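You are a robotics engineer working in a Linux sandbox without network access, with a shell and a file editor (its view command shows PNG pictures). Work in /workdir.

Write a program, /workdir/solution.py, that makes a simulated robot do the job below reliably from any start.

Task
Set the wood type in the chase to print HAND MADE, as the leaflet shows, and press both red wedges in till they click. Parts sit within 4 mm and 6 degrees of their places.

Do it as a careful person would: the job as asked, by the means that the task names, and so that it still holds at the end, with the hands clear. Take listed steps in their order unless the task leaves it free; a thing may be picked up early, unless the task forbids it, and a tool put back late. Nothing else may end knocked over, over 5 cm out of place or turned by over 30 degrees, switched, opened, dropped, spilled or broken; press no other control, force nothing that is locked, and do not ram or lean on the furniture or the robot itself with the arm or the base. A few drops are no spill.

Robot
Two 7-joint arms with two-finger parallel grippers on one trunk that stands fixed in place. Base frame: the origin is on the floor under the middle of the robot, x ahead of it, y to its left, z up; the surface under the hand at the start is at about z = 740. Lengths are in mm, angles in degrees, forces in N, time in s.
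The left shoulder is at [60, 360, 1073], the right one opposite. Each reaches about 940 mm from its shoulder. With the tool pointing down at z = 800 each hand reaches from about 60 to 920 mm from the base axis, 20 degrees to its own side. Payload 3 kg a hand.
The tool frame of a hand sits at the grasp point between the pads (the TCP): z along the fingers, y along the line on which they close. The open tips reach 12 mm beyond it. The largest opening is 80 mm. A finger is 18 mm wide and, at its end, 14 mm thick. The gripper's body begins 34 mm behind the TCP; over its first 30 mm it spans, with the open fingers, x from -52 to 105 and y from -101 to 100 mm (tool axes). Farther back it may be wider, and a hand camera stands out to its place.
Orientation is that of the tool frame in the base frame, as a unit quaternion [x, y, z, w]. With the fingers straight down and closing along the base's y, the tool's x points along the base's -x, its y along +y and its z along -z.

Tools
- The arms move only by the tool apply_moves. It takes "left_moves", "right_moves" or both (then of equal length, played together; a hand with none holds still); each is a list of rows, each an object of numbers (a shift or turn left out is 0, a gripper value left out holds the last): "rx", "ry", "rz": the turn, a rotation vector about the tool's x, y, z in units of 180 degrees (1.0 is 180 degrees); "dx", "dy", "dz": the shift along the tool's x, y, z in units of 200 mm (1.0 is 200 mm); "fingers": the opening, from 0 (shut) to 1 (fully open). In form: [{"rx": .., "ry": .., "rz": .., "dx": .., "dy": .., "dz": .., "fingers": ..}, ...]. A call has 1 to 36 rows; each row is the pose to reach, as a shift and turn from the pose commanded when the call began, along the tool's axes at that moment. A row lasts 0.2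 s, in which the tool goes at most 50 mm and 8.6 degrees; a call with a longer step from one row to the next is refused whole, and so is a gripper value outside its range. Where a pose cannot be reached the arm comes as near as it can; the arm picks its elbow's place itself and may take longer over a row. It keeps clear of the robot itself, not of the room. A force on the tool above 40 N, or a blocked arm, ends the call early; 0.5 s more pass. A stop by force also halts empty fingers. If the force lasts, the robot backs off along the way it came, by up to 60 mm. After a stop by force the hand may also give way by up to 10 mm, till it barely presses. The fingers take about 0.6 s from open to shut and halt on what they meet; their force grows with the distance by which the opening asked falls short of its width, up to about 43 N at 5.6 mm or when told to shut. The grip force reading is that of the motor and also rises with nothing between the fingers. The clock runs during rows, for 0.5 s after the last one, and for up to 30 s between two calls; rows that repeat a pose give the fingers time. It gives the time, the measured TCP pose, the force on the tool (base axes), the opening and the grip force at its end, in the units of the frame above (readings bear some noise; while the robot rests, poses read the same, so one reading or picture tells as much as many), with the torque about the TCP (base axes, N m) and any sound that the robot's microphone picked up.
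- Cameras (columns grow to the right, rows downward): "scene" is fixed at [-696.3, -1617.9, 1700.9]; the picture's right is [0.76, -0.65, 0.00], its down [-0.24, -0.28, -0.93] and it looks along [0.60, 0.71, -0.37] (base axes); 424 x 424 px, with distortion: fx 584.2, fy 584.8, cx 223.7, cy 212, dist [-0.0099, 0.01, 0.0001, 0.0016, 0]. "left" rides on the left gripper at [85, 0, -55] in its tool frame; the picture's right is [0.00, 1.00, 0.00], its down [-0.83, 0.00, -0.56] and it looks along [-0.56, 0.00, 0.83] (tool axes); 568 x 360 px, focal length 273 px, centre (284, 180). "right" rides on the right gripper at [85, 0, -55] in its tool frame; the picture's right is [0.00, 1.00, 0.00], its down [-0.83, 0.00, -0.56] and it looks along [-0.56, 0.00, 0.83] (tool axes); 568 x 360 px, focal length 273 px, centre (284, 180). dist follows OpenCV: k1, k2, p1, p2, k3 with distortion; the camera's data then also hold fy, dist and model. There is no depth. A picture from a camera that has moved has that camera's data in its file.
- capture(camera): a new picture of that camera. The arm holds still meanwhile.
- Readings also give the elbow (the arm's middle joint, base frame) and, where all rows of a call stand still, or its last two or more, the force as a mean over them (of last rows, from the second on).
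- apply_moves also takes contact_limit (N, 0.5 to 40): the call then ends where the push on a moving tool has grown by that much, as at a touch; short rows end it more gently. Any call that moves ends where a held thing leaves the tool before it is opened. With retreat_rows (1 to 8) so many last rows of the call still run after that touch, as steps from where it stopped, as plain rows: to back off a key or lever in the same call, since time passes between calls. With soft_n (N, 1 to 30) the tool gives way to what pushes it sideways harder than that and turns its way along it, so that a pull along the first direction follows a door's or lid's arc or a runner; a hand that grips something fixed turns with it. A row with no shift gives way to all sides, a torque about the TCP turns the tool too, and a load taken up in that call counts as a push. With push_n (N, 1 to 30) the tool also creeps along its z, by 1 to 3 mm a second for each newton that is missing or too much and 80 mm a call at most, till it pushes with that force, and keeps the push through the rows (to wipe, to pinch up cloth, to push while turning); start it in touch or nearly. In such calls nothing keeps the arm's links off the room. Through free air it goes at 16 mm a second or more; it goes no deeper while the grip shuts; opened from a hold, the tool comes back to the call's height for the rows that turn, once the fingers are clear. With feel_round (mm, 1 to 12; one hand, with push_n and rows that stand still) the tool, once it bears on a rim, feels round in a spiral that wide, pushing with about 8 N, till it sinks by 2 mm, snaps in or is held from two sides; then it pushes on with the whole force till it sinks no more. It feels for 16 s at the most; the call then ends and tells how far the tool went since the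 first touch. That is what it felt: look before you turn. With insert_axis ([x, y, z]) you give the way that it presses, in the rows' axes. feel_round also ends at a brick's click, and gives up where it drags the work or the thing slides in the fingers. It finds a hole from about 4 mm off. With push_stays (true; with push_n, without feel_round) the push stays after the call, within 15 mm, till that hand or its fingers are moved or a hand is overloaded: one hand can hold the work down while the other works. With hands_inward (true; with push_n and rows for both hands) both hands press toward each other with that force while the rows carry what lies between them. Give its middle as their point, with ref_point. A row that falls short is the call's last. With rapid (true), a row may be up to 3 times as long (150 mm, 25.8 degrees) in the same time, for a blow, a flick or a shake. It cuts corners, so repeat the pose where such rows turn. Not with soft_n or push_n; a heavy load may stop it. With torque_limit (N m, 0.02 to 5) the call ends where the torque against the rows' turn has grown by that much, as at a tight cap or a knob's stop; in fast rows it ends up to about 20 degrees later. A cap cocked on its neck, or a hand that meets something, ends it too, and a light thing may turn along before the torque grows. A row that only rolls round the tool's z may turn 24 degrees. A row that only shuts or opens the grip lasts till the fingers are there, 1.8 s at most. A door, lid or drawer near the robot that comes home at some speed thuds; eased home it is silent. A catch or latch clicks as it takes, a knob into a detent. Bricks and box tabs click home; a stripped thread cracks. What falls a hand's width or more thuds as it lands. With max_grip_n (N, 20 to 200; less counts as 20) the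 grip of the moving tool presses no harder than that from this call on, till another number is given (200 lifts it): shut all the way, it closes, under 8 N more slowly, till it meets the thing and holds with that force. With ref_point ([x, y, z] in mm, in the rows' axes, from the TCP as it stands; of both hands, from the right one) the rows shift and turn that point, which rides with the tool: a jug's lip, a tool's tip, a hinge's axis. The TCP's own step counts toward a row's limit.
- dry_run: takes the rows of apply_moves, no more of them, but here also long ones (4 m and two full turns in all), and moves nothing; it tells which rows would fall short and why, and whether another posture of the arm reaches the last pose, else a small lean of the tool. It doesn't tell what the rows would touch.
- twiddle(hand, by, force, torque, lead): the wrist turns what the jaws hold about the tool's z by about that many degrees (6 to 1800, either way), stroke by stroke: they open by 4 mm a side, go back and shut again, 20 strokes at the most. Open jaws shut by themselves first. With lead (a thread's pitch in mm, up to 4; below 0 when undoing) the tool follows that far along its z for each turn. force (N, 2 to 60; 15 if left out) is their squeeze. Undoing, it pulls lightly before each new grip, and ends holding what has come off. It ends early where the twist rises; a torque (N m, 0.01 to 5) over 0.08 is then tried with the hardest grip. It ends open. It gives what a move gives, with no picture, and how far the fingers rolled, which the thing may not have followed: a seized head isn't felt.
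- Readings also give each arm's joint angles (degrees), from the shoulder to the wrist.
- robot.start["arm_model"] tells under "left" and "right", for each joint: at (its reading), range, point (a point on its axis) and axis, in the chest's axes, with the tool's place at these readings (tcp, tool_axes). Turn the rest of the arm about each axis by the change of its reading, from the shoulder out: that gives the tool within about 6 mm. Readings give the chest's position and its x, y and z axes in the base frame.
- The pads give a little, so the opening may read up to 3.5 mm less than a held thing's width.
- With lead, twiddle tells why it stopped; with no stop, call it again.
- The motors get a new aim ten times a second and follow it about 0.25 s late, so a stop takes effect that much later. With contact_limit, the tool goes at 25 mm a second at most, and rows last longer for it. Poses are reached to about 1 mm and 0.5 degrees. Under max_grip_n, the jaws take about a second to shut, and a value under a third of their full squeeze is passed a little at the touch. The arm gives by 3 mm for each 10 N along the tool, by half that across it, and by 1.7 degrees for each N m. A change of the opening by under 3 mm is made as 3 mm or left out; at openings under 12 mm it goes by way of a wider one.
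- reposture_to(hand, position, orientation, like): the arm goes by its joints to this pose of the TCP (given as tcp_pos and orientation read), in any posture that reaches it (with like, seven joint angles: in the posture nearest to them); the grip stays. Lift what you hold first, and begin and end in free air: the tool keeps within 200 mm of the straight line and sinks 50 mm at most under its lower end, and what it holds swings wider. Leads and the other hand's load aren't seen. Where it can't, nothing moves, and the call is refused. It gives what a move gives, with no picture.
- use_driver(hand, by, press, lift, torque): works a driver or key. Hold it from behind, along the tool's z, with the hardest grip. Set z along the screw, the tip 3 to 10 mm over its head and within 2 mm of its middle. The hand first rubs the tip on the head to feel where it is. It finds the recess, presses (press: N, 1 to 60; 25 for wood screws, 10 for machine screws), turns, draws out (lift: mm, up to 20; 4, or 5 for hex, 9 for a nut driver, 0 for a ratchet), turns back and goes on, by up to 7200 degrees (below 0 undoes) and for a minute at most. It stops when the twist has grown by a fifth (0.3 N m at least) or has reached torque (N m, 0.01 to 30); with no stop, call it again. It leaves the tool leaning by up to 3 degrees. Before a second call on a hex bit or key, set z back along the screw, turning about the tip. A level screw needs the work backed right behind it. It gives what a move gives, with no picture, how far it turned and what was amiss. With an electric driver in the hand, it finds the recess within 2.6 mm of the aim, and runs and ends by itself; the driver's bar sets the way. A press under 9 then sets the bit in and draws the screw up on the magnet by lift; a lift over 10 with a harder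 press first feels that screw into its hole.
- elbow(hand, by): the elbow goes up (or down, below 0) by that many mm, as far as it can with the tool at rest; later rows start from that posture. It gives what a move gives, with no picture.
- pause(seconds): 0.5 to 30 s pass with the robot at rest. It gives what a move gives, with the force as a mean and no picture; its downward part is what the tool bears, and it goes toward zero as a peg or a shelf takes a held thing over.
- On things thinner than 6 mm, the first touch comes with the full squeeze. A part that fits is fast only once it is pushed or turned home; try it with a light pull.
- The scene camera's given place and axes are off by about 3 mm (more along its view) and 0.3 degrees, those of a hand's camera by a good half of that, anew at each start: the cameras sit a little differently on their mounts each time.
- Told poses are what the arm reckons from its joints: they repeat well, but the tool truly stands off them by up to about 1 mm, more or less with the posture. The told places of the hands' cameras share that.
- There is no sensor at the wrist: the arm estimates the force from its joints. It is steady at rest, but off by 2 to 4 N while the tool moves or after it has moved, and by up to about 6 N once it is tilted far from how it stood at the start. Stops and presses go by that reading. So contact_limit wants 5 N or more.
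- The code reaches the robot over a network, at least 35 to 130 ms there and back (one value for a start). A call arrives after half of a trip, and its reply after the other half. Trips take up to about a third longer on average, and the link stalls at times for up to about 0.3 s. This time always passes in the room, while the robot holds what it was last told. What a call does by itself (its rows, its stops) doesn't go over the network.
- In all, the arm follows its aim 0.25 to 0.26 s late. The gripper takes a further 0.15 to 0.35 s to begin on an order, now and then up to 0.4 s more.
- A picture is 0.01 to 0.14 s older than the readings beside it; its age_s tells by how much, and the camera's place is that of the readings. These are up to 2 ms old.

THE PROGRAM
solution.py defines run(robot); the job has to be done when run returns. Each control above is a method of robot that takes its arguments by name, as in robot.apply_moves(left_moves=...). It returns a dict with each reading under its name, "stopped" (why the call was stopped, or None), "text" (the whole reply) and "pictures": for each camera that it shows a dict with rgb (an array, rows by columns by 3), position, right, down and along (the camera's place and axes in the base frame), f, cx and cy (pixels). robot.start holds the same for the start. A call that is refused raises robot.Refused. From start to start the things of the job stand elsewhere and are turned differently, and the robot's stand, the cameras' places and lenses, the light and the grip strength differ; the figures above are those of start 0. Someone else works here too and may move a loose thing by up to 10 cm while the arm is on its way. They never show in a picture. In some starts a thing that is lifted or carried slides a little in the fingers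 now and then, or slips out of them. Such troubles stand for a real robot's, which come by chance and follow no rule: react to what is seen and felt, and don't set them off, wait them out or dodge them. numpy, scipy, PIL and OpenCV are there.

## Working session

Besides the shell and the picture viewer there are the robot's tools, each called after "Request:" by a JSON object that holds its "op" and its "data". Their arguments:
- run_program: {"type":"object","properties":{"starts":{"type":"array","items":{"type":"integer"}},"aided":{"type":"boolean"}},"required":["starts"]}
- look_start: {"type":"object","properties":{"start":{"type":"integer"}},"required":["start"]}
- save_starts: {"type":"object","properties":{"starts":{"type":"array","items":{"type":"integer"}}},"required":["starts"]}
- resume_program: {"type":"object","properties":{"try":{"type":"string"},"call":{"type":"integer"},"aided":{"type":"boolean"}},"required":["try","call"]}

Start 0 reads:
t: 0.0
left_tcp_pos: [542.1, 237.6, 1045.3]
left_orientation: [0.0, 1.0, 0.0, 0.0]
left_ft_force: [0.0, 0.0, 0.0]
left_ft_torque: [0.0, 0.0, 0.0]
left_grip_width: 80.1
left_gripper_force: 0.0
left_joint angles: [7.4, -6.9, 6.7, 130.5, 1.0, 56.3, 13.5]
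left_elbow: [102.0, 345.0, 1397.0]
right_tcp_pos: [562.1, -226.9, 1057.0]
right_orientation: [0.001, 1.0, 0.0, 0.0]
right_ft_force: [0.0, 0.0, 0.0]
right_ft_torque: [0.0, 0.0, 0.0]
right_grip_width: 80.1
right_gripper_force: 0.1
right_joint angles: [9.8, -3.9, 5.0, 125.3, 0.4, 58.6, 14.6]
right_elbow: [118.3, -343.0, 1394.1]
chest position: [-0.0, -0.1, 1073.0]
chest axes: [[1.0, -0.0002, 0.0], [0.0002, 1.0, 0.0], [0.0, 0.0, 1.0]]
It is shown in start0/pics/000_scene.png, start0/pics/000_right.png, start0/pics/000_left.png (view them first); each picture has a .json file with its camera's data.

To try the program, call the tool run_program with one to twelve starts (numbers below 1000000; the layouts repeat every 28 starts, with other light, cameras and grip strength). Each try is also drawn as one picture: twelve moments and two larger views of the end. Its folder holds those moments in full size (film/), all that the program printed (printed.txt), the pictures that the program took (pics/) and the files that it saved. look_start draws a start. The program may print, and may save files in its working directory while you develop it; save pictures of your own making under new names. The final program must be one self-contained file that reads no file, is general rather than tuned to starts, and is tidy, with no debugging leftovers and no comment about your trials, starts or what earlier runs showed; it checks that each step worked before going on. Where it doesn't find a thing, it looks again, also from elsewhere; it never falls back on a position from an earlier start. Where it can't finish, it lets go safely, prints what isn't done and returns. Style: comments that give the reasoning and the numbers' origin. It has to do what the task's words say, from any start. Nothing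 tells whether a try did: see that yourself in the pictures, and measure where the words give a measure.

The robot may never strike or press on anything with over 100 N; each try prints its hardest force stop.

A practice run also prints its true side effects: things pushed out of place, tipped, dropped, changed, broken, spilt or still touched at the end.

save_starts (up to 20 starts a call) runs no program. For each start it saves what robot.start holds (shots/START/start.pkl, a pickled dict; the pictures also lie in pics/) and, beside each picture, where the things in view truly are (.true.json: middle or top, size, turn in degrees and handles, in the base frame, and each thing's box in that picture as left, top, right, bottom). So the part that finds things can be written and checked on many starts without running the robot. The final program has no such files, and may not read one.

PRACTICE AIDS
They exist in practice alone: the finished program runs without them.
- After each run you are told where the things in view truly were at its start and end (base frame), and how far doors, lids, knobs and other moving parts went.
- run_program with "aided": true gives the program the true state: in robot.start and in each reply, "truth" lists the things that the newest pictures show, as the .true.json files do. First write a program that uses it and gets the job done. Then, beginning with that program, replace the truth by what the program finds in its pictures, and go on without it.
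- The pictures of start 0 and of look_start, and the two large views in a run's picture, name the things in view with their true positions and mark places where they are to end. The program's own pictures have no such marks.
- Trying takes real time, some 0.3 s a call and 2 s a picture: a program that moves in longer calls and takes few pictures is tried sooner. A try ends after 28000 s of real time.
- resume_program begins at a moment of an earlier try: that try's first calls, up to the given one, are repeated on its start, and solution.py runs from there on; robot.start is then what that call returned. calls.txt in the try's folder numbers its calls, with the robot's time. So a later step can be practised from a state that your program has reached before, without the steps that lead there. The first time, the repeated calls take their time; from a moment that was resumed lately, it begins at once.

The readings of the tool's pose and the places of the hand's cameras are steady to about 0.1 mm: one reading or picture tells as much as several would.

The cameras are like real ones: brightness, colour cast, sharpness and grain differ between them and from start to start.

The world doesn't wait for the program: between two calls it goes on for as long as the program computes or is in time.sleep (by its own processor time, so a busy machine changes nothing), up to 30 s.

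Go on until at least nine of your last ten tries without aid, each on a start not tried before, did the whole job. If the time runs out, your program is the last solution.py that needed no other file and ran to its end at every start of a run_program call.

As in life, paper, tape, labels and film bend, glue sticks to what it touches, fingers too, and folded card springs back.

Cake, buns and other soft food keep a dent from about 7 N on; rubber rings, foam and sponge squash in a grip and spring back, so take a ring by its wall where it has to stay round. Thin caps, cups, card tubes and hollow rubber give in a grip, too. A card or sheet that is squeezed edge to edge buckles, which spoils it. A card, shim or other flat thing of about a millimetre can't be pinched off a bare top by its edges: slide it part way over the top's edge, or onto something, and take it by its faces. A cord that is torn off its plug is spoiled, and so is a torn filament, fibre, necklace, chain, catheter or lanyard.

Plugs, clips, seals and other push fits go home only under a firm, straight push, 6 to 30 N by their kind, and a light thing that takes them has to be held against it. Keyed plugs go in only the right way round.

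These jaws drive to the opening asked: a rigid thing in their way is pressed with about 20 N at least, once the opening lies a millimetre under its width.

```bash
cd /workdir; ls -laR . | head -50; cat start0/pics/*.json
```

```text
.:
total 16
drwxr-xr-x  4 agent agent 4096 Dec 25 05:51 .
drwxr-xr-x 22 root  root  4096 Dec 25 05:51 ..
drwxr-xr-x  2 agent agent 4096 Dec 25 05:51 pics
drwxr-xr-x  3 agent agent 4096 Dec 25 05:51 start0

./pics:
total 8
drwxr-xr-x 2 agent agent 4096 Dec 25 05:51 .
drwxr-xr-x 4 agent agent 4096 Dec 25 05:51 ..

./start0:
total 12
drwxr-xr-x 3 agent agent 4096 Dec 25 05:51 .
drwxr-xr-x 4 agent agent 4096 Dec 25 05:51 ..
drwxr-xr-x 2 agent agent 4096 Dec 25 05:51 pics

./start0/pics:
total 808
drwxr-xr-x 2 agent agent   4096 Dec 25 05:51 .
drwxr-xr-x 3 agent agent   4096 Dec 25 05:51 ..
-rw-r--r-- 1 agent agent    194 Jan  1  1970 000_left.json
-rw-r--r-- 1 agent agent 265933 Jan  1  1970 000_left.png
-rw-r--r-- 1 agent agent    196 Jan  1  1970 000_right.json
-rw-r--r-- 1 agent agent 255601 Jan  1  1970 000_right.png
-rw-r--r-- 1 agent agent    274 Jan  1  1970 000_scene.json
-rw-r--r-- 1 agent agent 280544 Jan  1  1970 000_scene.png
{"position": [457.7, 236.7, 1100.7], "right": [0.0002, 1.0, -0.0008], "down": [0.8267, 0.0002, 0.5626], "along": [0.5626, -0.0008, -0.8267], "f": 273.1, "cx": 284.0, "cy": 180.0, "age_s": 0.136}{"position": [476.0, -228.2, 1112.1], "right": [0.0017, 1.0, -0.0002], "down": [0.8269, -0.0013, 0.5622], "along": [0.5622, -0.0011, -0.8269], "f": 273.1, "cx": 284.0, "cy": 180.0, "age_s": 0.113}{"position": [-696.3, -1617.9, 1700.9], "right": [0.7632, -0.6461, 0.0], "down": [-0.2405, -0.284, -0.9282], "along": [0.5997, 0.7084, -0.3721], "f": 584.2, "cx": 223.7, "cy": 212.0, "fy": 584.8, "dist": [-0.0099, 0.01, 0.0001,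 0.0016, 0], "model": "radial", "age_s": 0.142}
```

View /workdir/start0/pics/000_scene.png

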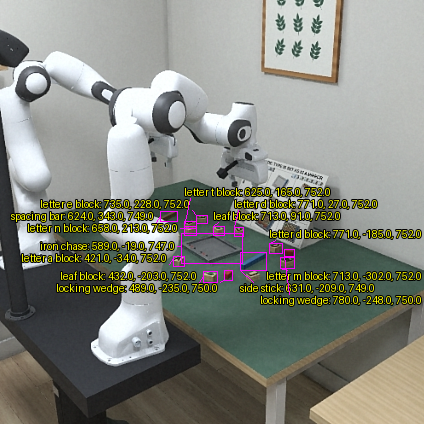

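View /workdir/start0/pics/000_right.png

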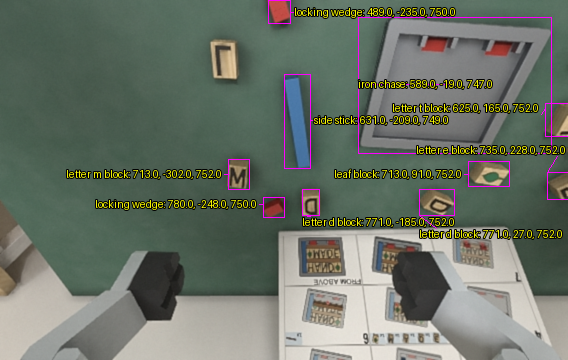

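View /workdir/start0/pics/000_left.png

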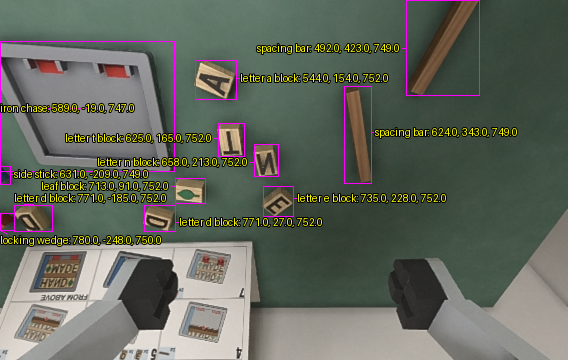

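Request:
{"op": "save_starts", "data": {"starts": [0,1,2,3,4,5,6,7,8,9,10,11,12,13]}}

```text
shots/0: start.pkl, pics/000_scene.true.json, pics/000_right.true.json, pics/000_left.true.json
shots/1: start.pkl, pics/000_scene.true.json, pics/000_right.true.json, pics/000_left.true.json
shots/2: start.pkl, pics/000_scene.true.json, pics/000_right.true.json, pics/000_left.true.json
shots/3: start.pkl, pics/000_scene.true.json, pics/000_right.true.json, pics/000_left.true.json
shots/4: start.pkl, pics/000_scene.true.json, pics/000_right.true.json, pics/000_left.true.json
shots/5: start.pkl, pics/000_scene.true.json, pics/000_right.true.json, pics/000_left.true.json
shots/6: start.pkl, pics/000_scene.true.json, pics/000_right.true.json, pics/000_left.true.json
shots/7: start.pkl, pics/000_scene.true.json, pics/000_right.true.json, pics/000_left.true.json
shots/8: start.pkl, pics/000_scene.true.json, pics/000_right.true.json, pics/000_left.true.json
shots/9: start.pkl, pics/000_scene.true.json, pics/000_right.true.json, pics/000_left.true.json
shots/10: start.pkl, pics/000_scene.true.json, pics/000_right.true.json, pics/000_left.true.json
shots/11: start.pkl, pics/000_scene.true.json, pics/000_right.true.json, pics/000_left.true.json
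shots/12: start.pkl, pics/000_scene.true.json, pics/000_right.true.json, pics/000_left.true.json
shots/13: start.pkl, pics/000_scene.true.json, pics/000_right.true.json, pics/000_left.true.json
```

```bash
cd /workdir; nproc; free -g; python3 -c "import cv2, scipy, numpy, PIL, sys; print(sys.version, cv2.__version__, scipy.__version__, numpy.__version__, PIL.__version__)"; pip list 2>/dev/null | head -50
```

```text
2
               total        used        free      shared  buff/cache   available
Mem:               3           0           3           0           0           3
Swap:              0           0           0
3.13.15 (main, Aug  5 2026, 12:25:43) [GCC 15.3.0] 4.12.0 1.16.1 2.3.5 12.3.0
```

```bash
cd /workdir; ls -R shots/0; cat shots/0/pics/000_scene.true.json; echo; python3 -c "
import pickle
s=pickle.load(open('shots/0/start.pkl','rb'))
for k,v in s.items():
    if k=='pictures':
        for c,p in v.items(): print(c,{a:(b.shape if hasattr(b,'shape') and a=='rgb' else b) for a,b in p.items()})
    else: print(k,repr(v))
"
```

```text
shots/0:
pics
start.pkl

shots/0/pics:
000_left.json
000_left.png
000_left.true.json
000_right.json
000_right.png
000_right.true.json
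000_scene.json
000_scene.png
000_scene.true.json
{"time_s": 0.0, "things": [{"name": "iron chase", "centre": [589.0, -19.0, 747.0], "size": [190.0, 162.0, 15.0], "yaw": -94.0, "tilt": 0, "foot_top_z": [740.0, 755.0], "box": [181, 233, 242, 263]}, {"name": "letter a block", "centre": [421.0, -34.0, 752.0], "size": [28.0, 40.0, 23.0], "yaw": -63.0, "tilt": 0, "foot_top_z": [740.0, 763.0], "box": [173, 256, 184, 266]}, {"name": "letter n block", "centre": [658.0, 213.0, 752.0], "size": [28.0, 40.0, 23.0], "yaw": 98.0, "tilt": 0, "foot_top_z": [740.0, 763.0], "box": [184, 221, 196, 228]}, {"name": "letter d block", "centre": [771.0, -185.0, 752.0], "size": [28.0, 40.0, 23.0], "yaw": 94.0, "tilt": 0, "foot_top_z": [740.0, 763.0], "box": [269, 243, 282, 253]}, {"name": "leaf block", "centre": [713.0, 91.0, 752.0], "size": [28.0, 40.0, 23.0], "yaw": 170.0, "tilt": 0, "foot_top_z": [740.0, 763.0], "box": [213, 226, 224, 235]}, {"name": "leaf block", "centre": [432.0, -203.0, 752.0], "size": [28.0, 40.0, 23.0], "yaw": -156.0, "tilt": 0, "foot_top_z": [740.0, 763.0], "box": [203, 271, 217, 282]}, {"name": "letter m block", "centre": [713.0, -302.0, 752.0], "size": [28.0, 40.0, 23.0], "yaw": 81.0, "tilt": 0, "foot_top_z": [740.0, 763.0], "box": [280, 257, 294, 268]}, {"name": "letter a block", "centre": [544.0, 154.0, 752.0], "size": [28.0, 40.0, 23.0], "yaw": 155.0, "tilt": 0, "foot_top_z": [740.0, 763.0]}, {"name": "letter d block", "centre": [771.0, 27.0, 752.0], "size": [28.0, 40.0, 23.0], "yaw": 156.0, "tilt": 0, "foot_top_z": [740.0, 763.0], "box": [234, 227, 243, 236]}, {"name": "letter e block", "centre": [735.0, 228.0, 752.0], "size": [28.0, 40.0, 23.0], "yaw": -137.0, "tilt": 0, "foot_top_z": [740.0, 763.0], "box": [196, 215, 207, 223]}, {"name": "spacing bar", "centre":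 [492.0, 423.0, 749.0], "size": [140.0, 16.0, 19.0], "yaw": -17.0, "tilt": 0, "foot_top_z": [740.0, 759.0]}, {"name": "spacing bar", "centre": [624.0, 343.0, 749.0], "size": [140.0, 16.0, 19.0], "yaw": 16.0, "tilt": 0, "foot_top_z": [740.0, 759.0], "box": [160, 211, 177, 221]}, {"name": "side stick", "centre": [631.0, -209.0, 749.0], "size": [131.0, 18.0, 19.0], "yaw": -171.0, "tilt": 0, "foot_top_z": [740.0, 759.0], "box": [240, 252, 266, 270]}, {"name": "locking wedge", "centre": [780.0, -248.0, 750.0], "size": [30.0, 18.0, 21.0], "yaw": -60.0, "tilt": 0, "foot_top_z": [740.0, 761.0], "box": [284, 249, 294, 256]}, {"name": "locking wedge", "centre": [489.0, -235.0, 750.0], "size": [30.0, 18.0, 21.0], "yaw": -162.0, "tilt": 0, "foot_top_z": [740.0, 761.0], "box": [224, 270, 232, 280]}, {"name": "letter t block", "centre": [625.0, 165.0, 752.0], "size": [28.0, 40.0, 23.0], "yaw": -88.0, "tilt": 0, "foot_top_z": [740.0, 763.0], "box": [184, 226, 196, 235]}]}
stopped None
text 't: 0.0\nleft_tcp_pos: [542.1, 237.6, 1045.3]\nleft_orientation: [0.0, 1.0, 0.0, 0.0]\nleft_ft_force: [0.0, 0.0, 0.0]\nleft_ft_torque: [0.0, 0.0, 0.0]\nleft_grip_width: 80.1\nleft_gripper_force: 0.0\nleft_joint angles: [7.4, -6.9, 6.7, 130.5, 1.0, 56.3, 13.5]\nleft_elbow: [102.0, 345.0, 1397.0]\nright_tcp_pos: [562.1, -226.9, 1057.0]\nright_orientation: [0.001, 1.0, 0.0, 0.0]\nright_ft_force: [0.0, 0.0, 0.0]\nright_ft_torque: [0.0, 0.0, 0.0]\nright_grip_width: 80.1\nright_gripper_force: 0.1\nright_joint angles: [9.8, -3.9, 5.0, 125.3, 0.4, 58.6, 14.6]\nright_elbow: [118.3, -343.0, 1394.1]\nchest position: [-0.0, -0.1, 1073.0]\nchest axes: [[1.0, -0.0002, 0.0], [0.0002, 1.0, 0.0], [0.0, 0.0, 1.0]]'
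t 0.0
left_tcp_pos [542.1, 237.6, 1045.3]
left_orientation [0.0, 1.0, 0.0, 0.0]
left_ft_force [0.0, 0.0, 0.0]
left_ft_torque [0.0, 0.0, 0.0]
left_grip_width 80.1
left_gripper_force 0.0
left_joint angles [7.4, -6.9, 6.7, 130.5, 1.0, 56.3, 13.5]
left_elbow [102.0, 345.0, 1397.0]
right_tcp_pos [562.1, -226.9, 1057.0]
right_orientation [0.001, 1.0, 0.0, 0.0]
right_ft_force [0.0, 0.0, 0.0]
right_ft_torque [0.0, 0.0, 0.0]
right_grip_width 80.1
right_gripper_force 0.1
right_joint angles [9.8, -3.9, 5.0, 125.3, 0.4, 58.6, 14.6]
right_elbow [118.3, -343.0, 1394.1]
chest position [-0.0, -0.1, 1073.0]
chest axes [[1.0, -0.0002, 0.0], [0.0002, 1.0, 0.0], [0.0, 0.0, 1.0]]
scene {'position': array([ -696.3, -1617.9,  1700.9]), 'right': array([ 0.7632, -0.6461,  0.    ]), 'down': array([-0.2405, -0.284 , -0.9282]), 'along': array([ 0.5997,  0.7084, -0.3721]), 'f': 584.2, 'cx': 223.7, 'cy': 212.0, 'fy': 584.8, 'dist': array([-0.0099,  0.01  ,  0.0001,  0.0016,  0.    ]), 'model': 'radial', 'age_s': 0.142, 'rgb': (424, 424, 3)}
right {'position': array([ 476. , -228.2, 1112.1]), 'right': array([ 1.7e-03,  1.0e+00, -2.0e-04]), 'down': array([ 0.8269, -0.0013,  0.5622]), 'along': array([ 0.5622, -0.0011, -0.8269]), 'f': 273.1, 'cx': 284.0, 'cy': 180.0, 'age_s': 0.113, 'rgb': (360, 568, 3)}
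left {'position': array([ 457.7,  236.7, 1100.7]), 'right': array([ 2.e-04,  1.e+00, -8.e-04]), 'down': array([8.267e-01, 2.000e-04, 5.626e-01]), 'along': array([ 5.626e-01, -8.000e-04, -8.267e-01]), 'f': 273.1, 'cx': 284.0, 'cy': 180.0, 'age_s': 0.136, 'rgb': (360, 568, 3)}
arm_model {'left': {'at': [7.44, -6.9, 6.65, 130.54, 0.96, 56.32, 13.48], 'range': [[-164.0, 164.0], [-99.0, 99.0], [-164.0, 164.0], [6.0, 174.0], [-164.0, 164.0], [-33.0, 179.0], [-209.0, 119.0]], 'point': [[60.0, 360.0, 0.0], [60.0, 360.0, 0.0], [22.3, 364.9, 313.7], [101.8, 344.9, 323.6], [456.6, 258.2, 179.2], [456.6, 258.2, 179.2], [542.2, 237.7, 72.2]], 'axis': [[0.0, 0.0, -1.0], [0.1295, 0.9916, 0.0], [0.1192, -0.0156, -0.9928], [0.2426, 0.97, 0.0139], [-0.8091, 0.1944, 0.5546], [0.2336, 0.9723, -0.0001], [0.0, 0.0001, 1.0]], 'slides': [False, False, False, False, False, False, False], 'tcp': [542.2, 237.7, -27.8], 'tool_axes': [[-1.0, 0.0004, 0.0], [0.0004, 1.0, -0.0001], [0.0, -0.0001, -1.0]]}, 'right': {'at': [9.8, -3.9, 4.96, 125.35, 0.44, 58.55, 14.6], 'range': [[-164.0, 164.0], [-99.0, 99.0], [-164.0, 164.0], [6.0, 174.0], [-164.0, 164.0], [-33.0, 179.0], [-209.0, 119.0]], 'point': [[60.0, -360.0, 0.0], [60.0, -360.0, 0.0], [38.8, -363.7, 315.3], [118.4, -342.7, 320.9], [477.0, -249.1, 190.8], [477.0, -249.1, 190.8], [562.1, -226.9, 83.8]], 'axis': [[0.0, 0.0, 1.0], [-0.1703, 0.9854, 0.0], [-0.0671, -0.0116, 0.9977], [-0.2546, 0.967, -0.0059], [0.8257, 0.2142, -0.5219], [-0.2507, 0.9681, 0.0007], [-0.0004, 0.0006, -1.0]], 'slides': [False, False, False, False, False, False, False], 'tcp': [562.1, -226.9, -16.2], 'tool_axes': [[-1.0, 0.0014, 0.0004], [0.0014, 1.0, 0.0006], [-0.0004, 0.0006, -1.0]]}}
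```

Request:
{"op": "save_starts", "data": {"starts": [14,15,16,17,18,19,20,21,22,23,24,25,26,27]}}

```text
shots/14: start.pkl, pics/000_scene.true.json, pics/000_right.true.json, pics/000_left.true.json
shots/15: start.pkl, pics/000_scene.true.json, pics/000_right.true.json, pics/000_left.true.json
shots/16: start.pkl, pics/000_scene.true.json, pics/000_right.true.json, pics/000_left.true.json
shots/17: start.pkl, pics/000_scene.true.json, pics/000_right.true.json, pics/000_left.true.json
shots/18: start.pkl, pics/000_scene.true.json, pics/000_right.true.json, pics/000_left.true.json
shots/19: start.pkl, pics/000_scene.true.json, pics/000_right.true.json, pics/000_left.true.json
shots/20: start.pkl, pics/000_scene.true.json, pics/000_right.true.json, pics/000_left.true.json
shots/21: start.pkl, pics/000_scene.true.json, pics/000_right.true.json, pics/000_left.true.json
shots/22: start.pkl, pics/000_scene.true.json, pics/000_right.true.json, pics/000_left.true.json
shots/23: start.pkl, pics/000_scene.true.json, pics/000_right.true.json, pics/000_left.true.json
shots/24: start.pkl, pics/000_scene.true.json, pics/000_right.true.json, pics/000_left.true.json
shots/25: start.pkl, pics/000_scene.true.json, pics/000_right.true.json, pics/000_left.true.json
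shots/26: start.pkl, pics/000_scene.true.json, pics/000_right.true.json, pics/000_left.true.json
shots/27: start.pkl, pics/000_scene.true.json, pics/000_right.true.json, pics/000_left.true.json
```

```bash
cd /workdir; mkdir -p dev; cat > dev/lay.py <<'E'
import json,glob,pickle,numpy as np
def things(s):
    d={}
    for c in ['scene','left','right']:
        for t in json.load(open(f'/workdir/shots/{s}/pics/000_{c}.true.json'))['things']:
            d[(t['name'],tuple(t['centre']))]=t
    return list(d.values())
if __name__=='__main__':
  for s in range(28):
    T=things(s)
    st=pickle.load(open(f'/workdir/shots/{s}/start.pkl','rb'))
    print('---',s,len(T),st['left_tcp_pos'],st['right_tcp_pos'],st['chest position'],st['pictures']['left']['f'],st['pictures']['right']['f'])
    print('; '.join(f"{t['name'].replace('letter ','').replace(' block','')} {t['centre'][0]:.0f},{t['centre'][1]:.0f},{t['centre'][2]:.0f} y{t['yaw']:.0f}" + (f" {t['size']}" if 'block' not in t['name'] or s<1 else '') for t in sorted(T,key=lambda t:t['name'])))
E
python3 dev/lay.py
```

```text
--- 0 16 [542.1, 237.6, 1045.3] [562.1, -226.9, 1057.0] [-0.0, -0.1, 1073.0] 273.1 273.1
iron chase 589,-19,747 y-94 [190.0, 162.0, 15.0]; leaf 713,91,752 y170 [28.0, 40.0, 23.0]; leaf 432,-203,752 y-156 [28.0, 40.0, 23.0]; a 421,-34,752 y-63 [28.0, 40.0, 23.0]; a 544,154,752 y155 [28.0, 40.0, 23.0]; d 771,-185,752 y94 [28.0, 40.0, 23.0]; d 771,27,752 y156 [28.0, 40.0, 23.0]; e 735,228,752 y-137 [28.0, 40.0, 23.0]; m 713,-302,752 y81 [28.0, 40.0, 23.0]; n 658,213,752 y98 [28.0, 40.0, 23.0]; t 625,165,752 y-88 [28.0, 40.0, 23.0]; locking wedge 780,-248,750 y-60 [30.0, 18.0, 21.0]; locking wedge 489,-235,750 y-162 [30.0, 18.0, 21.0]; side stick 631,-209,749 y-171 [131.0, 18.0, 19.0]; spacing bar 492,423,749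 y-17 [140.0, 16.0, 19.0]; spacing bar 624,343,749 y16 [140.0, 16.0, 19.0]
--- 1 16 [588.8, 235.9, 1081.6] [486.8, -252.0, 1069.8] [-0.0, 0.1, 1072.9] 273.1 273.1
iron chase 577,-14,747 y-91 [190.0, 162.0, 15.0]; leaf 501,295,752 y-62; leaf 442,-163,752 y-111; a 862,-309,752 y-90; d 544,-403,752 y-124; d 419,-22,752 y60; e 577,230,752 y89; h 667,-169,752 y0; l 545,-301,752 y-93; m 544,-212,752 y-157; n 765,13,752 y-89; locking wedge 735,-282,750 y-170 [30.0, 18.0, 21.0]; locking wedge 681,-376,750 y83 [30.0, 18.0, 21.0]; side stick 742,-181,749 y79 [131.0, 18.0, 19.0]; spacing bar 710,170,749 y85 [140.0, 16.0, 19.0]; spacing bar 677,399,749 y-123 [140.0, 16.0, 19.0]
--- 2 16 [521.9, 148.5, 1073.4] [518.0, -316.6, 996.7] [-0.0, -0.1, 1073.0] 273.1 273.1
iron chase 585,-100,747 y-90 [190.0, 162.0, 15.0]; leaf 503,91,752 y155; leaf 364,-171,752 y-91; a 698,-333,752 y-69; a 484,258,752 y112; d 380,-310,752 y-156; d 466,-169,752 y23; e 751,-56,752 y-67; h 649,222,752 y179; m 417,-71,752 y-176; n 550,-252,752 y-105; locking wedge 771,46,750 y47 [30.0, 18.0, 21.0]; locking wedge 661,-275,750 y164 [30.0, 18.0, 21.0]; side stick 763,-397,749 y165 [131.0, 18.0, 19.0]; spacing bar 732,189,749 y92 [140.0, 16.0, 19.0]; spacing bar 851,209,749 y-121 [140.0, 16.0, 19.0]
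--- 3 16 [540.5, 106.4, 1076.0] [555.2, -325.6, 1076.1] [0.0, -0.2, 1073.1] 273.1 273.1
iron chase 487,-80,747 y77 [190.0, 162.0, 15.0]; leaf 368,204,752 y-54; leaf 631,-459,752 y-21; a 642,-347,752 y-129; a 504,147,752 y-11; d 563,-533,752 y100; d 760,-126,752 y-132; e 437,88,752 y-77; h 830,200,752 y91; m 687,-270,752 y84; n 706,279,752 y-127; locking wedge 720,-22,750 y101 [30.0, 18.0, 21.0]; locking wedge 631,-241,750 y59 [30.0, 18.0, 21.0]; side stick 754,-383,749 y-102 [131.0, 18.0, 19.0]; spacing bar 718,204,749 y159 [140.0, 16.0, 19.0]; spacing bar 654,-73,749 y-83 [140.0, 16.0, 19.0]
--- 4 16 [508.7, 218.7, 1086.1] [561.6, -236.2, 998.4] [-0.1, 0.1, 1073.1] 273.1 273.1
iron chase 511,44,747 y139 [190.0, 162.0, 15.0]; leaf 785,390,752 y29; leaf 730,-55,752 y-92; a 808,-178,752 y-2; a 589,390,752 y158; d 825,-44,752 y159; d 698,-111,752 y-37; e 791,245,752 y167; h 616,293,752 y53; m 764,-380,752 y-93; n 729,258,752 y-165; locking wedge 720,-241,750 y128 [30.0, 18.0, 21.0]; locking wedge 697,-331,750 y179 [30.0, 18.0, 21.0]; side stick 850,-295,749 y-93 [131.0, 18.0, 19.0]; spacing bar 871,305,749 y-8 [140.0, 16.0, 19.0]; spacing bar 768,34,749 y-15 [140.0, 16.0, 19.0]
--- 5 16 [447.3, 303.2, 1030.1] [481.8, -59.9, 1019.5] [-0.0, 0.2, 1073.1] 273.1 273.1
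iron chase 438,175,747 y-178 [190.0, 162.0, 15.0]; leaf 486,406,752 y-178; leaf 564,-130,752 y-73; a 763,-20,752 y162; a 641,308,752 y14; d 535,-55,752 y-77; d 370,-126,752 y-105; e 791,146,752 y-14; h 685,152,752 y-4; m 690,-8,752 y-167; n 417,309,752 y-17; locking wedge 652,67,750 y-17 [30.0, 18.0, 21.0]; locking wedge 575,80,750 y-58 [30.0, 18.0, 21.0]; side stick 737,-197,749 y66 [131.0, 18.0, 19.0]; spacing bar 690,396,749 y163 [140.0, 16.0, 19.0]; spacing bar 754,286,749 y172 [140.0, 16.0, 19.0]
--- 6 16 [504.3, 108.3, 1038.1] [450.4, -274.2, 980.8] [-0.1, -0.2, 1072.9] 273.1 273.1
iron chase 621,-54,747 y-89 [190.0, 162.0, 15.0]; leaf 621,299,752 y-119; leaf 598,-254,752 y146; a 660,-420,752 y-117; a 834,341,752 y-96; d 748,-424,752 y-116; d 521,-330,752 y158; e 471,-10,752 y-150; h 492,93,752 y-72; m 747,-330,752 y177; n 576,169,752 y96; locking wedge 743,40,750 y-66 [30.0, 18.0, 21.0]; locking wedge 675,-301,750 y-63 [30.0, 18.0, 21.0]; side stick 791,-210,749 y101 [131.0, 18.0, 19.0]; spacing bar 903,232,749 y76 [140.0, 16.0, 19.0]; spacing bar 790,154,749 y115 [140.0, 16.0, 19.0]
--- 7 16 [637.8, 138.5, 1008.8] [577.9, -339.8, 1050.7] [-0.1, -0.1, 1073.2] 273.1 273.1
iron chase 720,12,747 y46 [190.0, 162.0, 15.0]; leaf 595,189,752 y-91; leaf 861,-326,752 y-45; a 521,-8,752 y-113; a 777,221,752 y-10; d 588,-152,752 y-94; d 684,-173,752 y-18; l 595,-301,752 y-93; m 606,-413,752 y173; n 470,-79,752 y66; t 675,165,752 y-88; locking wedge 535,-60,750 y-179 [30.0, 18.0, 21.0]; locking wedge 744,-286,750 y-49 [30.0, 18.0, 21.0]; side stick 803,-238,749 y176 [131.0, 18.0, 19.0]; spacing bar 609,301,749 y-61 [140.0, 16.0, 19.0]; spacing bar 839,345,749 y-54 [140.0, 16.0, 19.0]
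--- 8 16 [576.0, 290.5, 1013.0] [523.6, -207.3, 1047.5] [-0.0, -0.0, 1073.0] 273.1 273.1
iron chase 633,-50,747 y-90 [190.0, 162.0, 15.0]; leaf 835,164,752 y-113; leaf 891,-306,752 y-169; a 769,-89,752 y88; a 515,279,752 y-127; d 834,-446,752 y-34; d 839,2,752 y76; e 766,40,752 y-177; h 802,99,752 y73; m 616,-419,752 y-28; n 605,112,752 y-50; locking wedge 655,-209,750 y157 [30.0, 18.0, 21.0]; locking wedge 806,-198,750 y109 [30.0, 18.0, 21.0]; side stick 556,-249,749 y142 [131.0, 18.0, 19.0]; spacing bar 672,228,749 y21 [140.0, 16.0, 19.0]; spacing bar 763,381,749 y-46 [140.0, 16.0, 19.0]
--- 9 16 [494.2, 197.1, 991.9] [501.7, -195.6, 1011.5] [-0.1, 0.1, 1072.9] 273.1 273.1
iron chase 437,26,747 y62 [190.0, 162.0, 15.0]; leaf 541,360,752 y-111; leaf 713,113,752 y-58; a 463,-141,752 y-113; a 669,331,752 y93; d 711,-342,752 y90; d 742,-150,752 y152; e 479,314,752 y162; h 595,258,752 y-35; m 666,-79,752 y50; n 674,34,752 y-65; locking wedge 583,-57,750 y-113 [30.0, 18.0, 21.0]; locking wedge 553,-215,750 y-123 [30.0, 18.0, 21.0]; side stick 663,-232,749 y120 [131.0, 18.0, 19.0]; spacing bar 684,228,749 y-94 [140.0, 16.0, 19.0]; spacing bar 794,307,749 y153 [140.0, 16.0, 19.0]
--- 10 16 [510.1, 203.2, 1029.6] [495.5, -192.1, 1047.6] [-0.2, -0.1, 1073.0] 273.1 273.1
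iron chase 555,23,747 y-29 [190.0, 162.0, 15.0]; leaf 739,98,752 y148; leaf 754,8,752 y127; a 610,-197,752 y175; a 777,230,752 y-25; d 780,-364,752 y-125; d 669,-244,752 y-143; e 819,95,752 y161; h 616,365,752 y-82; m 699,-148,752 y-153; n 623,192,752 y73; locking wedge 805,-107,750 y69 [30.0, 18.0, 21.0]; locking wedge 839,-24,750 y10 [30.0, 18.0, 21.0]; side stick 867,-362,749 y-68 [131.0, 18.0, 19.0]; spacing bar 751,351,749 y-69 [140.0, 16.0, 19.0]; spacing bar 860,277,749 y-57 [140.0, 16.0, 19.0]
--- 11 16 [497.8, 210.4, 1051.9] [634.0, -219.6, 1078.9] [-0.0, -0.0, 1073.0] 273.1 273.1
iron chase 440,62,747 y88 [190.0, 162.0, 15.0]; leaf 633,399,752 y107; leaf 787,-51,752 y139; a 830,-283,752 y-79; a 568,353,752 y178; d 676,-171,752 y-173; d 482,-147,752 y20; e 522,205,752 y41; h 742,125,752 y28; m 631,-347,752 y25; n 703,10,752 y-148; locking wedge 731,-102,750 y-14 [30.0, 18.0, 21.0]; locking wedge 481,-211,750 y154 [30.0, 18.0, 21.0]; side stick 617,51,749 y-98 [131.0, 18.0, 19.0]; spacing bar 718,235,749 y116 [140.0, 16.0, 19.0]; spacing bar 445,439,749 y-33 [140.0, 16.0, 19.0]
--- 12 16 [557.1, 206.3, 1027.9] [474.8, -250.9, 1085.2] [0.1, -0.1, 1073.0] 273.1 273.1
iron chase 550,-68,747 y65 [190.0, 162.0, 15.0]; leaf 744,168,752 y-21; leaf 598,-259,752 y178; a 482,-296,752 y174; a 917,185,752 y85; d 665,-327,752 y177; d 768,-378,752 y-153; e 525,147,752 y76; h 607,169,752 y47; m 706,-151,752 y-122; n 682,169,752 y173; locking wedge 849,-317,750 y8 [30.0, 18.0, 21.0]; locking wedge 777,-132,750 y2 [30.0, 18.0, 21.0]; side stick 630,-429,749 y-172 [131.0, 18.0, 19.0]; spacing bar 776,25,749 y51 [140.0, 16.0, 19.0]; spacing bar 813,277,749 y167 [140.0, 16.0, 19.0]
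--- 13 16 [653.9, 241.8, 1000.0] [597.4, -291.3, 1055.4] [-0.1, 0.0, 1073.1] 273.1 273.1
iron chase 636,-21,747 y-95 [190.0, 162.0, 15.0]; leaf 609,183,752 y-38; leaf 503,-69,752 y-26; a 522,-264,752 y-136; a 806,2,752 y16; d 657,-324,752 y-160; d 433,-278,752 y54; e 719,216,752 y156; h 833,130,752 y8; m 595,-264,752 y54; n 500,126,752 y-56; locking wedge 743,-206,750 y-58 [30.0, 18.0, 21.0]; locking wedge 802,-154,750 y29 [30.0, 18.0, 21.0]; side stick 799,-340,749 y-73 [131.0, 18.0, 19.0]; spacing bar 494,325,749 y-23 [140.0, 16.0, 19.0]; spacing bar 869,210,749 y172 [140.0, 16.0, 19.0]
--- 14 16 [568.6, 332.7, 1037.7] [624.6, -181.3, 1040.2] [0.1, -0.1, 1073.2] 273.1 273.1
iron chase 609,19,747 y-117 [190.0, 162.0, 15.0]; leaf 511,280,752 y163; leaf 771,-202,752 y68; a 641,-198,752 y99; a 911,353,752 y-97; d 840,-79,752 y-154; d 799,78,752 y161; e 855,92,752 y-172; h 798,227,752 y-130; m 769,-95,752 y138; n 592,242,752 y76; locking wedge 841,-177,750 y-145 [30.0, 18.0, 21.0]; locking wedge 766,-313,750 y46 [30.0, 18.0, 21.0]; side stick 903,-227,749 y4 [131.0, 18.0, 19.0]; spacing bar 700,316,749 y-28 [140.0, 16.0, 19.0]; spacing bar 809,341,749 y-76 [140.0, 16.0, 19.0]
--- 15 16 [576.4, 215.4, 1029.2] [573.8, -294.2, 993.9] [0.1, 0.1, 1073.0] 273.1 273.1
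iron chase 646,51,747 y-91 [190.0, 162.0, 15.0]; leaf 585,207,752 y8; leaf 408,-214,752 y-113; a 447,-54,752 y174; a 779,110,752 y-146; d 585,-171,752 y172; d 673,-218,752 y60; e 489,24,752 y-62; h 790,409,752 y-179; m 763,20,752 y6; n 809,175,752 y-9; locking wedge 788,-56,750 y46 [30.0, 18.0, 21.0]; locking wedge 539,-319,750 y-43 [30.0, 18.0, 21.0]; side stick 674,-116,749 y-131 [131.0, 18.0, 19.0]; spacing bar 680,318,749 y169 [140.0, 16.0, 19.0]; spacing bar 647,464,749 y71 [140.0, 16.0, 19.0]
--- 16 16 [535.2, 289.3, 1020.6] [583.8, -139.4, 1051.8] [0.0, 0.0, 1073.0] 273.1 273.1
iron chase 738,86,747 y174 [190.0, 162.0, 15.0]; leaf 562,230,752 y42; leaf 728,-124,752 y172; a 451,9,752 y-174; a 662,384,752 y98; d 605,-73,752 y-151; d 807,-73,752 y102; e 632,467,752 y25; h 906,289,752 y-150; m 571,70,752 y-176; n 597,137,752 y147; locking wedge 733,-284,750 y-150 [30.0, 18.0, 21.0]; locking wedge 737,-43,750 y83 [30.0, 18.0, 21.0]; side stick 521,-354,749 y-58 [131.0, 18.0, 19.0]; spacing bar 436,174,749 y149 [140.0, 16.0, 19.0]; spacing bar 794,377,749 y-101 [140.0, 16.0, 19.0]
--- 17 16 [504.0, 229.7, 1068.4] [656.0, -217.0, 1030.2] [0.0, -0.1, 1073.2] 273.1 273.1
iron chase 546,29,747 y154 [190.0, 162.0, 15.0]; leaf 598,376,752 y149; leaf 771,-207,752 y-28; a 749,34,752 y-159; a 544,291,752 y156; d 543,-146,752 y151; d 560,-232,752 y-88; e 714,276,752 y-133; h 713,-32,752 y-54; m 841,-32,752 y-55; n 837,184,752 y-95; locking wedge 801,-92,750 y4 [30.0, 18.0, 21.0]; locking wedge 646,-196,750 y-117 [30.0, 18.0, 21.0]; side stick 926,-290,749 y163 [131.0, 18.0, 19.0]; spacing bar 855,460,749 y67 [140.0, 16.0, 19.0]; spacing bar 860,318,749 y16 [140.0, 16.0, 19.0]
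--- 18 16 [463.3, 290.9, 1006.5] [646.7, -232.7, 1013.9] [0.0, -0.0, 1072.9] 273.1 273.1
iron chase 692,48,747 y-89 [190.0, 162.0, 15.0]; leaf 651,294,752 y-123; leaf 823,156,752 y-78; a 832,-135,752 y-20; a 528,352,752 y-164; d 711,-333,752 y-139; d 639,-110,752 y-75; e 455,64,752 y-29; h 617,224,752 y-74; m 712,-133,752 y-57; n 945,345,752 y-67; locking wedge 561,-218,750 y52 [30.0, 18.0, 21.0]; locking wedge 770,-203,750 y158 [30.0, 18.0, 21.0]; side stick 857,21,749 y-126 [131.0, 18.0, 19.0]; spacing bar 474,260,749 y-18 [140.0, 16.0, 19.0]; spacing bar 817,256,749 y-58 [140.0, 16.0, 19.0]
--- 19 16 [588.2, 326.3, 1065.8] [615.1, -168.9, 996.5] [-0.1, 0.1, 1073.1] 273.1 273.1
iron chase 651,125,747 y-81 [190.0, 162.0, 15.0]; leaf 502,283,752 y-57; leaf 491,64,752 y-31; a 584,-281,752 y-83; a 729,448,752 y-61; d 651,-126,752 y19; d 782,-268,752 y-170; e 819,116,752 y172; h 857,414,752 y-122; m 535,-137,752 y107; n 670,342,752 y66; locking wedge 738,-59,750 y-89 [30.0, 18.0, 21.0]; locking wedge 694,-41,750 y-21 [30.0, 18.0, 21.0]; side stick 820,-149,749 y-72 [131.0, 18.0, 19.0]; spacing bar 576,430,749 y-29 [140.0, 16.0, 19.0]; spacing bar 786,290,749 y-99 [140.0, 16.0, 19.0]
--- 20 16 [631.2, 280.6, 1008.8] [608.9, -262.3, 1080.3] [0.0, 0.1, 1073.2] 273.1 273.1
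iron chase 540,25,747 y167 [190.0, 162.0, 15.0]; leaf 628,432,752 y-99; leaf 889,-215,752 y49; a 610,-348,752 y170; a 689,141,752 y-148; d 816,-141,752 y91; d 535,-234,752 y81; e 502,224,752 y100; h 735,71,752 y-52; m 603,-128,752 y140; n 462,304,752 y-28; locking wedge 804,21,750 y-134 [30.0, 18.0, 21.0]; locking wedge 517,-146,750 y-22 [30.0, 18.0, 21.0]; side stick 697,-198,749 y-80 [131.0, 18.0, 19.0]; spacing bar 778,290,749 y-101 [140.0, 16.0, 19.0]; spacing bar 747,-43,749 y-4 [140.0, 16.0, 19.0]
--- 21 16 [530.5, 235.1, 1070.6] [579.6, -209.4, 984.9] [-0.0, -0.1, 1073.0] 273.1 273.1
iron chase 594,37,747 y-89 [190.0, 162.0, 15.0]; leaf 776,367,752 y-51; leaf 770,-21,752 y-50; a 662,-105,752 y164; a 429,371,752 y56; d 468,-378,752 y-62; d 576,-358,752 y150; e 466,-15,752 y32; h 418,296,752 y129; m 853,-305,752 y69; n 618,314,752 y-71; locking wedge 733,37,750 y-61 [30.0, 18.0, 21.0]; locking wedge 586,-112,750 y154 [30.0, 18.0, 21.0]; side stick 751,-270,749 y-92 [131.0, 18.0, 19.0]; spacing bar 679,274,749 y-95 [140.0, 16.0, 19.0]; spacing bar 778,148,749 y80 [140.0, 16.0, 19.0]
--- 22 16 [537.8, 327.8, 1030.6] [584.7, -136.7, 1008.7] [-0.1, 0.1, 1073.0] 273.1 273.1
iron chase 685,100,747 y-90 [190.0, 162.0, 15.0]; leaf 664,308,752 y-93; leaf 608,-55,752 y-68; a 516,155,752 y123; a 861,440,752 y-82; d 796,-219,752 y-93; d 475,-92,752 y102; e 456,381,752 y-42; h 582,259,752 y-80; m 867,63,752 y3; n 537,-24,752 y72; locking wedge 902,-200,750 y170 [30.0, 18.0, 21.0]; locking wedge 708,-22,750 y-157 [30.0, 18.0, 21.0]; side stick 841,-61,749 y29 [131.0, 18.0, 19.0]; spacing bar 799,379,749 y-84 [140.0, 16.0, 19.0]; spacing bar 737,398,749 y-75 [140.0, 16.0, 19.0]
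--- 23 16 [575.7, 268.4, 1058.6] [578.7, -192.8, 1045.2] [0.1, 0.1, 1072.9] 273.1 273.1
iron chase 687,-27,747 y89 [190.0, 162.0, 15.0]; leaf 658,229,752 y89; leaf 567,162,752 y-154; a 709,-204,752 y115; a 452,276,752 y-38; d 495,-183,752 y9; d 830,-268,752 y-149; e 789,125,752 y-169; h 660,172,752 y-60; m 848,68,752 y37; n 540,-6,752 y47; locking wedge 745,-293,750 y161 [30.0, 18.0, 21.0]; locking wedge 553,-113,750 y4 [30.0, 18.0, 21.0]; side stick 837,-84,749 y54 [131.0, 18.0, 19.0]; spacing bar 887,416,749 y-18 [140.0, 16.0, 19.0]; spacing bar 700,354,749 y-112 [140.0, 16.0, 19.0]
--- 24 16 [639.3, 247.3, 1037.5] [468.6, -279.9, 1012.2] [0.2, 0.1, 1072.9] 273.1 273.1
iron chase 491,-148,747 y5 [190.0, 162.0, 15.0]; leaf 716,283,752 y-130; leaf 774,-21,752 y-119; a 610,-333,752 y-59; a 811,156,752 y126; d 760,-370,752 y150; d 705,-132,752 y-57; e 657,213,752 y134; h 511,60,752 y-156; m 676,-425,752 y30; n 697,-45,752 y22; locking wedge 675,-343,750 y40 [30.0, 18.0, 21.0]; locking wedge 792,-94,750 y-113 [30.0, 18.0, 21.0]; side stick 532,-386,749 y87 [131.0, 18.0, 19.0]; spacing bar 735,110,749 y-100 [140.0, 16.0, 19.0]; spacing bar 617,144,749 y-171 [140.0, 16.0, 19.0]
--- 25 16 [620.6, 201.8, 1010.5] [550.7, -193.9, 1000.1] [0.1, 0.1, 1072.9] 273.1 273.1
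iron chase 469,26,747 y-81 [190.0, 162.0, 15.0]; leaf 640,193,752 y-108; leaf 762,31,752 y-171; a 741,-234,752 y97; a 750,-70,752 y-88; d 641,-117,752 y95; d 532,-220,752 y171; e 652,135,752 y97; h 539,287,752 y-102; m 613,-177,752 y-5; n 881,112,752 y89; locking wedge 568,-145,750 y-103 [30.0, 18.0, 21.0]; locking wedge 477,-211,750 y-81 [30.0, 18.0, 21.0]; side stick 655,-469,749 y127 [131.0, 18.0, 19.0]; spacing bar 702,135,749 y93 [140.0, 16.0, 19.0]; spacing bar 762,143,749 y-85 [140.0, 16.0, 19.0]
--- 26 16 [589.9, 184.0, 1007.6] [573.9, -255.6, 1041.4] [-0.1, 0.0, 1073.1] 273.1 273.1
iron chase 693,14,747 y156 [190.0, 162.0, 15.0]; leaf 797,336,752 y171; leaf 665,-235,752 y97; a 415,-265,752 y9; a 634,254,752 y-128; d 597,-180,752 y-177; d 746,-400,752 y109; e 459,158,752 y-144; h 670,422,752 y-19; m 520,100,752 y-153; n 828,165,752 y168; locking wedge 811,-320,750 y73 [30.0, 18.0, 21.0]; locking wedge 457,-170,750 y-69 [30.0, 18.0, 21.0]; side stick 846,38,749 y88 [131.0, 18.0, 19.0]; spacing bar 716,308,749 y101 [140.0, 16.0, 19.0]; spacing bar 418,288,749 y-124 [140.0, 16.0, 19.0]
--- 27 16 [576.3, 309.5, 1058.6] [581.9, -272.2, 1012.8] [0.2, 0.2, 1073.0] 273.1 273.1
iron chase 512,33,747 y0 [190.0, 162.0, 15.0]; leaf 681,434,752 y40; leaf 714,-92,752 y-174; a 477,-241,752 y143; a 613,281,752 y-162; d 472,-116,752 y162; d 687,-347,752 y112; e 550,340,752 y40; h 728,278,752 y-156; m 679,119,752 y125; n 475,232,752 y-65; locking wedge 709,30,750 y67 [30.0, 18.0, 21.0]; locking wedge 643,-222,750 y-155 [30.0, 18.0, 21.0]; side stick 772,-238,749 y175 [131.0, 18.0, 19.0]; spacing bar 859,351,749 y-36 [140.0, 16.0, 19.0]; spacing bar 458,464,749 y-24 [140.0, 16.0, 19.0]
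```

```bash
cd /workdir; python3 -c "
from PIL import Image
ims=[Image.open(f'shots/{s}/pics/000_{c}.png') for s in range(0,6) for c in ['right','left']]
W=Image.new('RGB',(568*2,360*6))
for i,im in enumerate(ims): W.paste(im,((i%2)*568,(i//2)*360))
W.rotate(180).save('dev/m.png')
"
```

```text
(no output)
```

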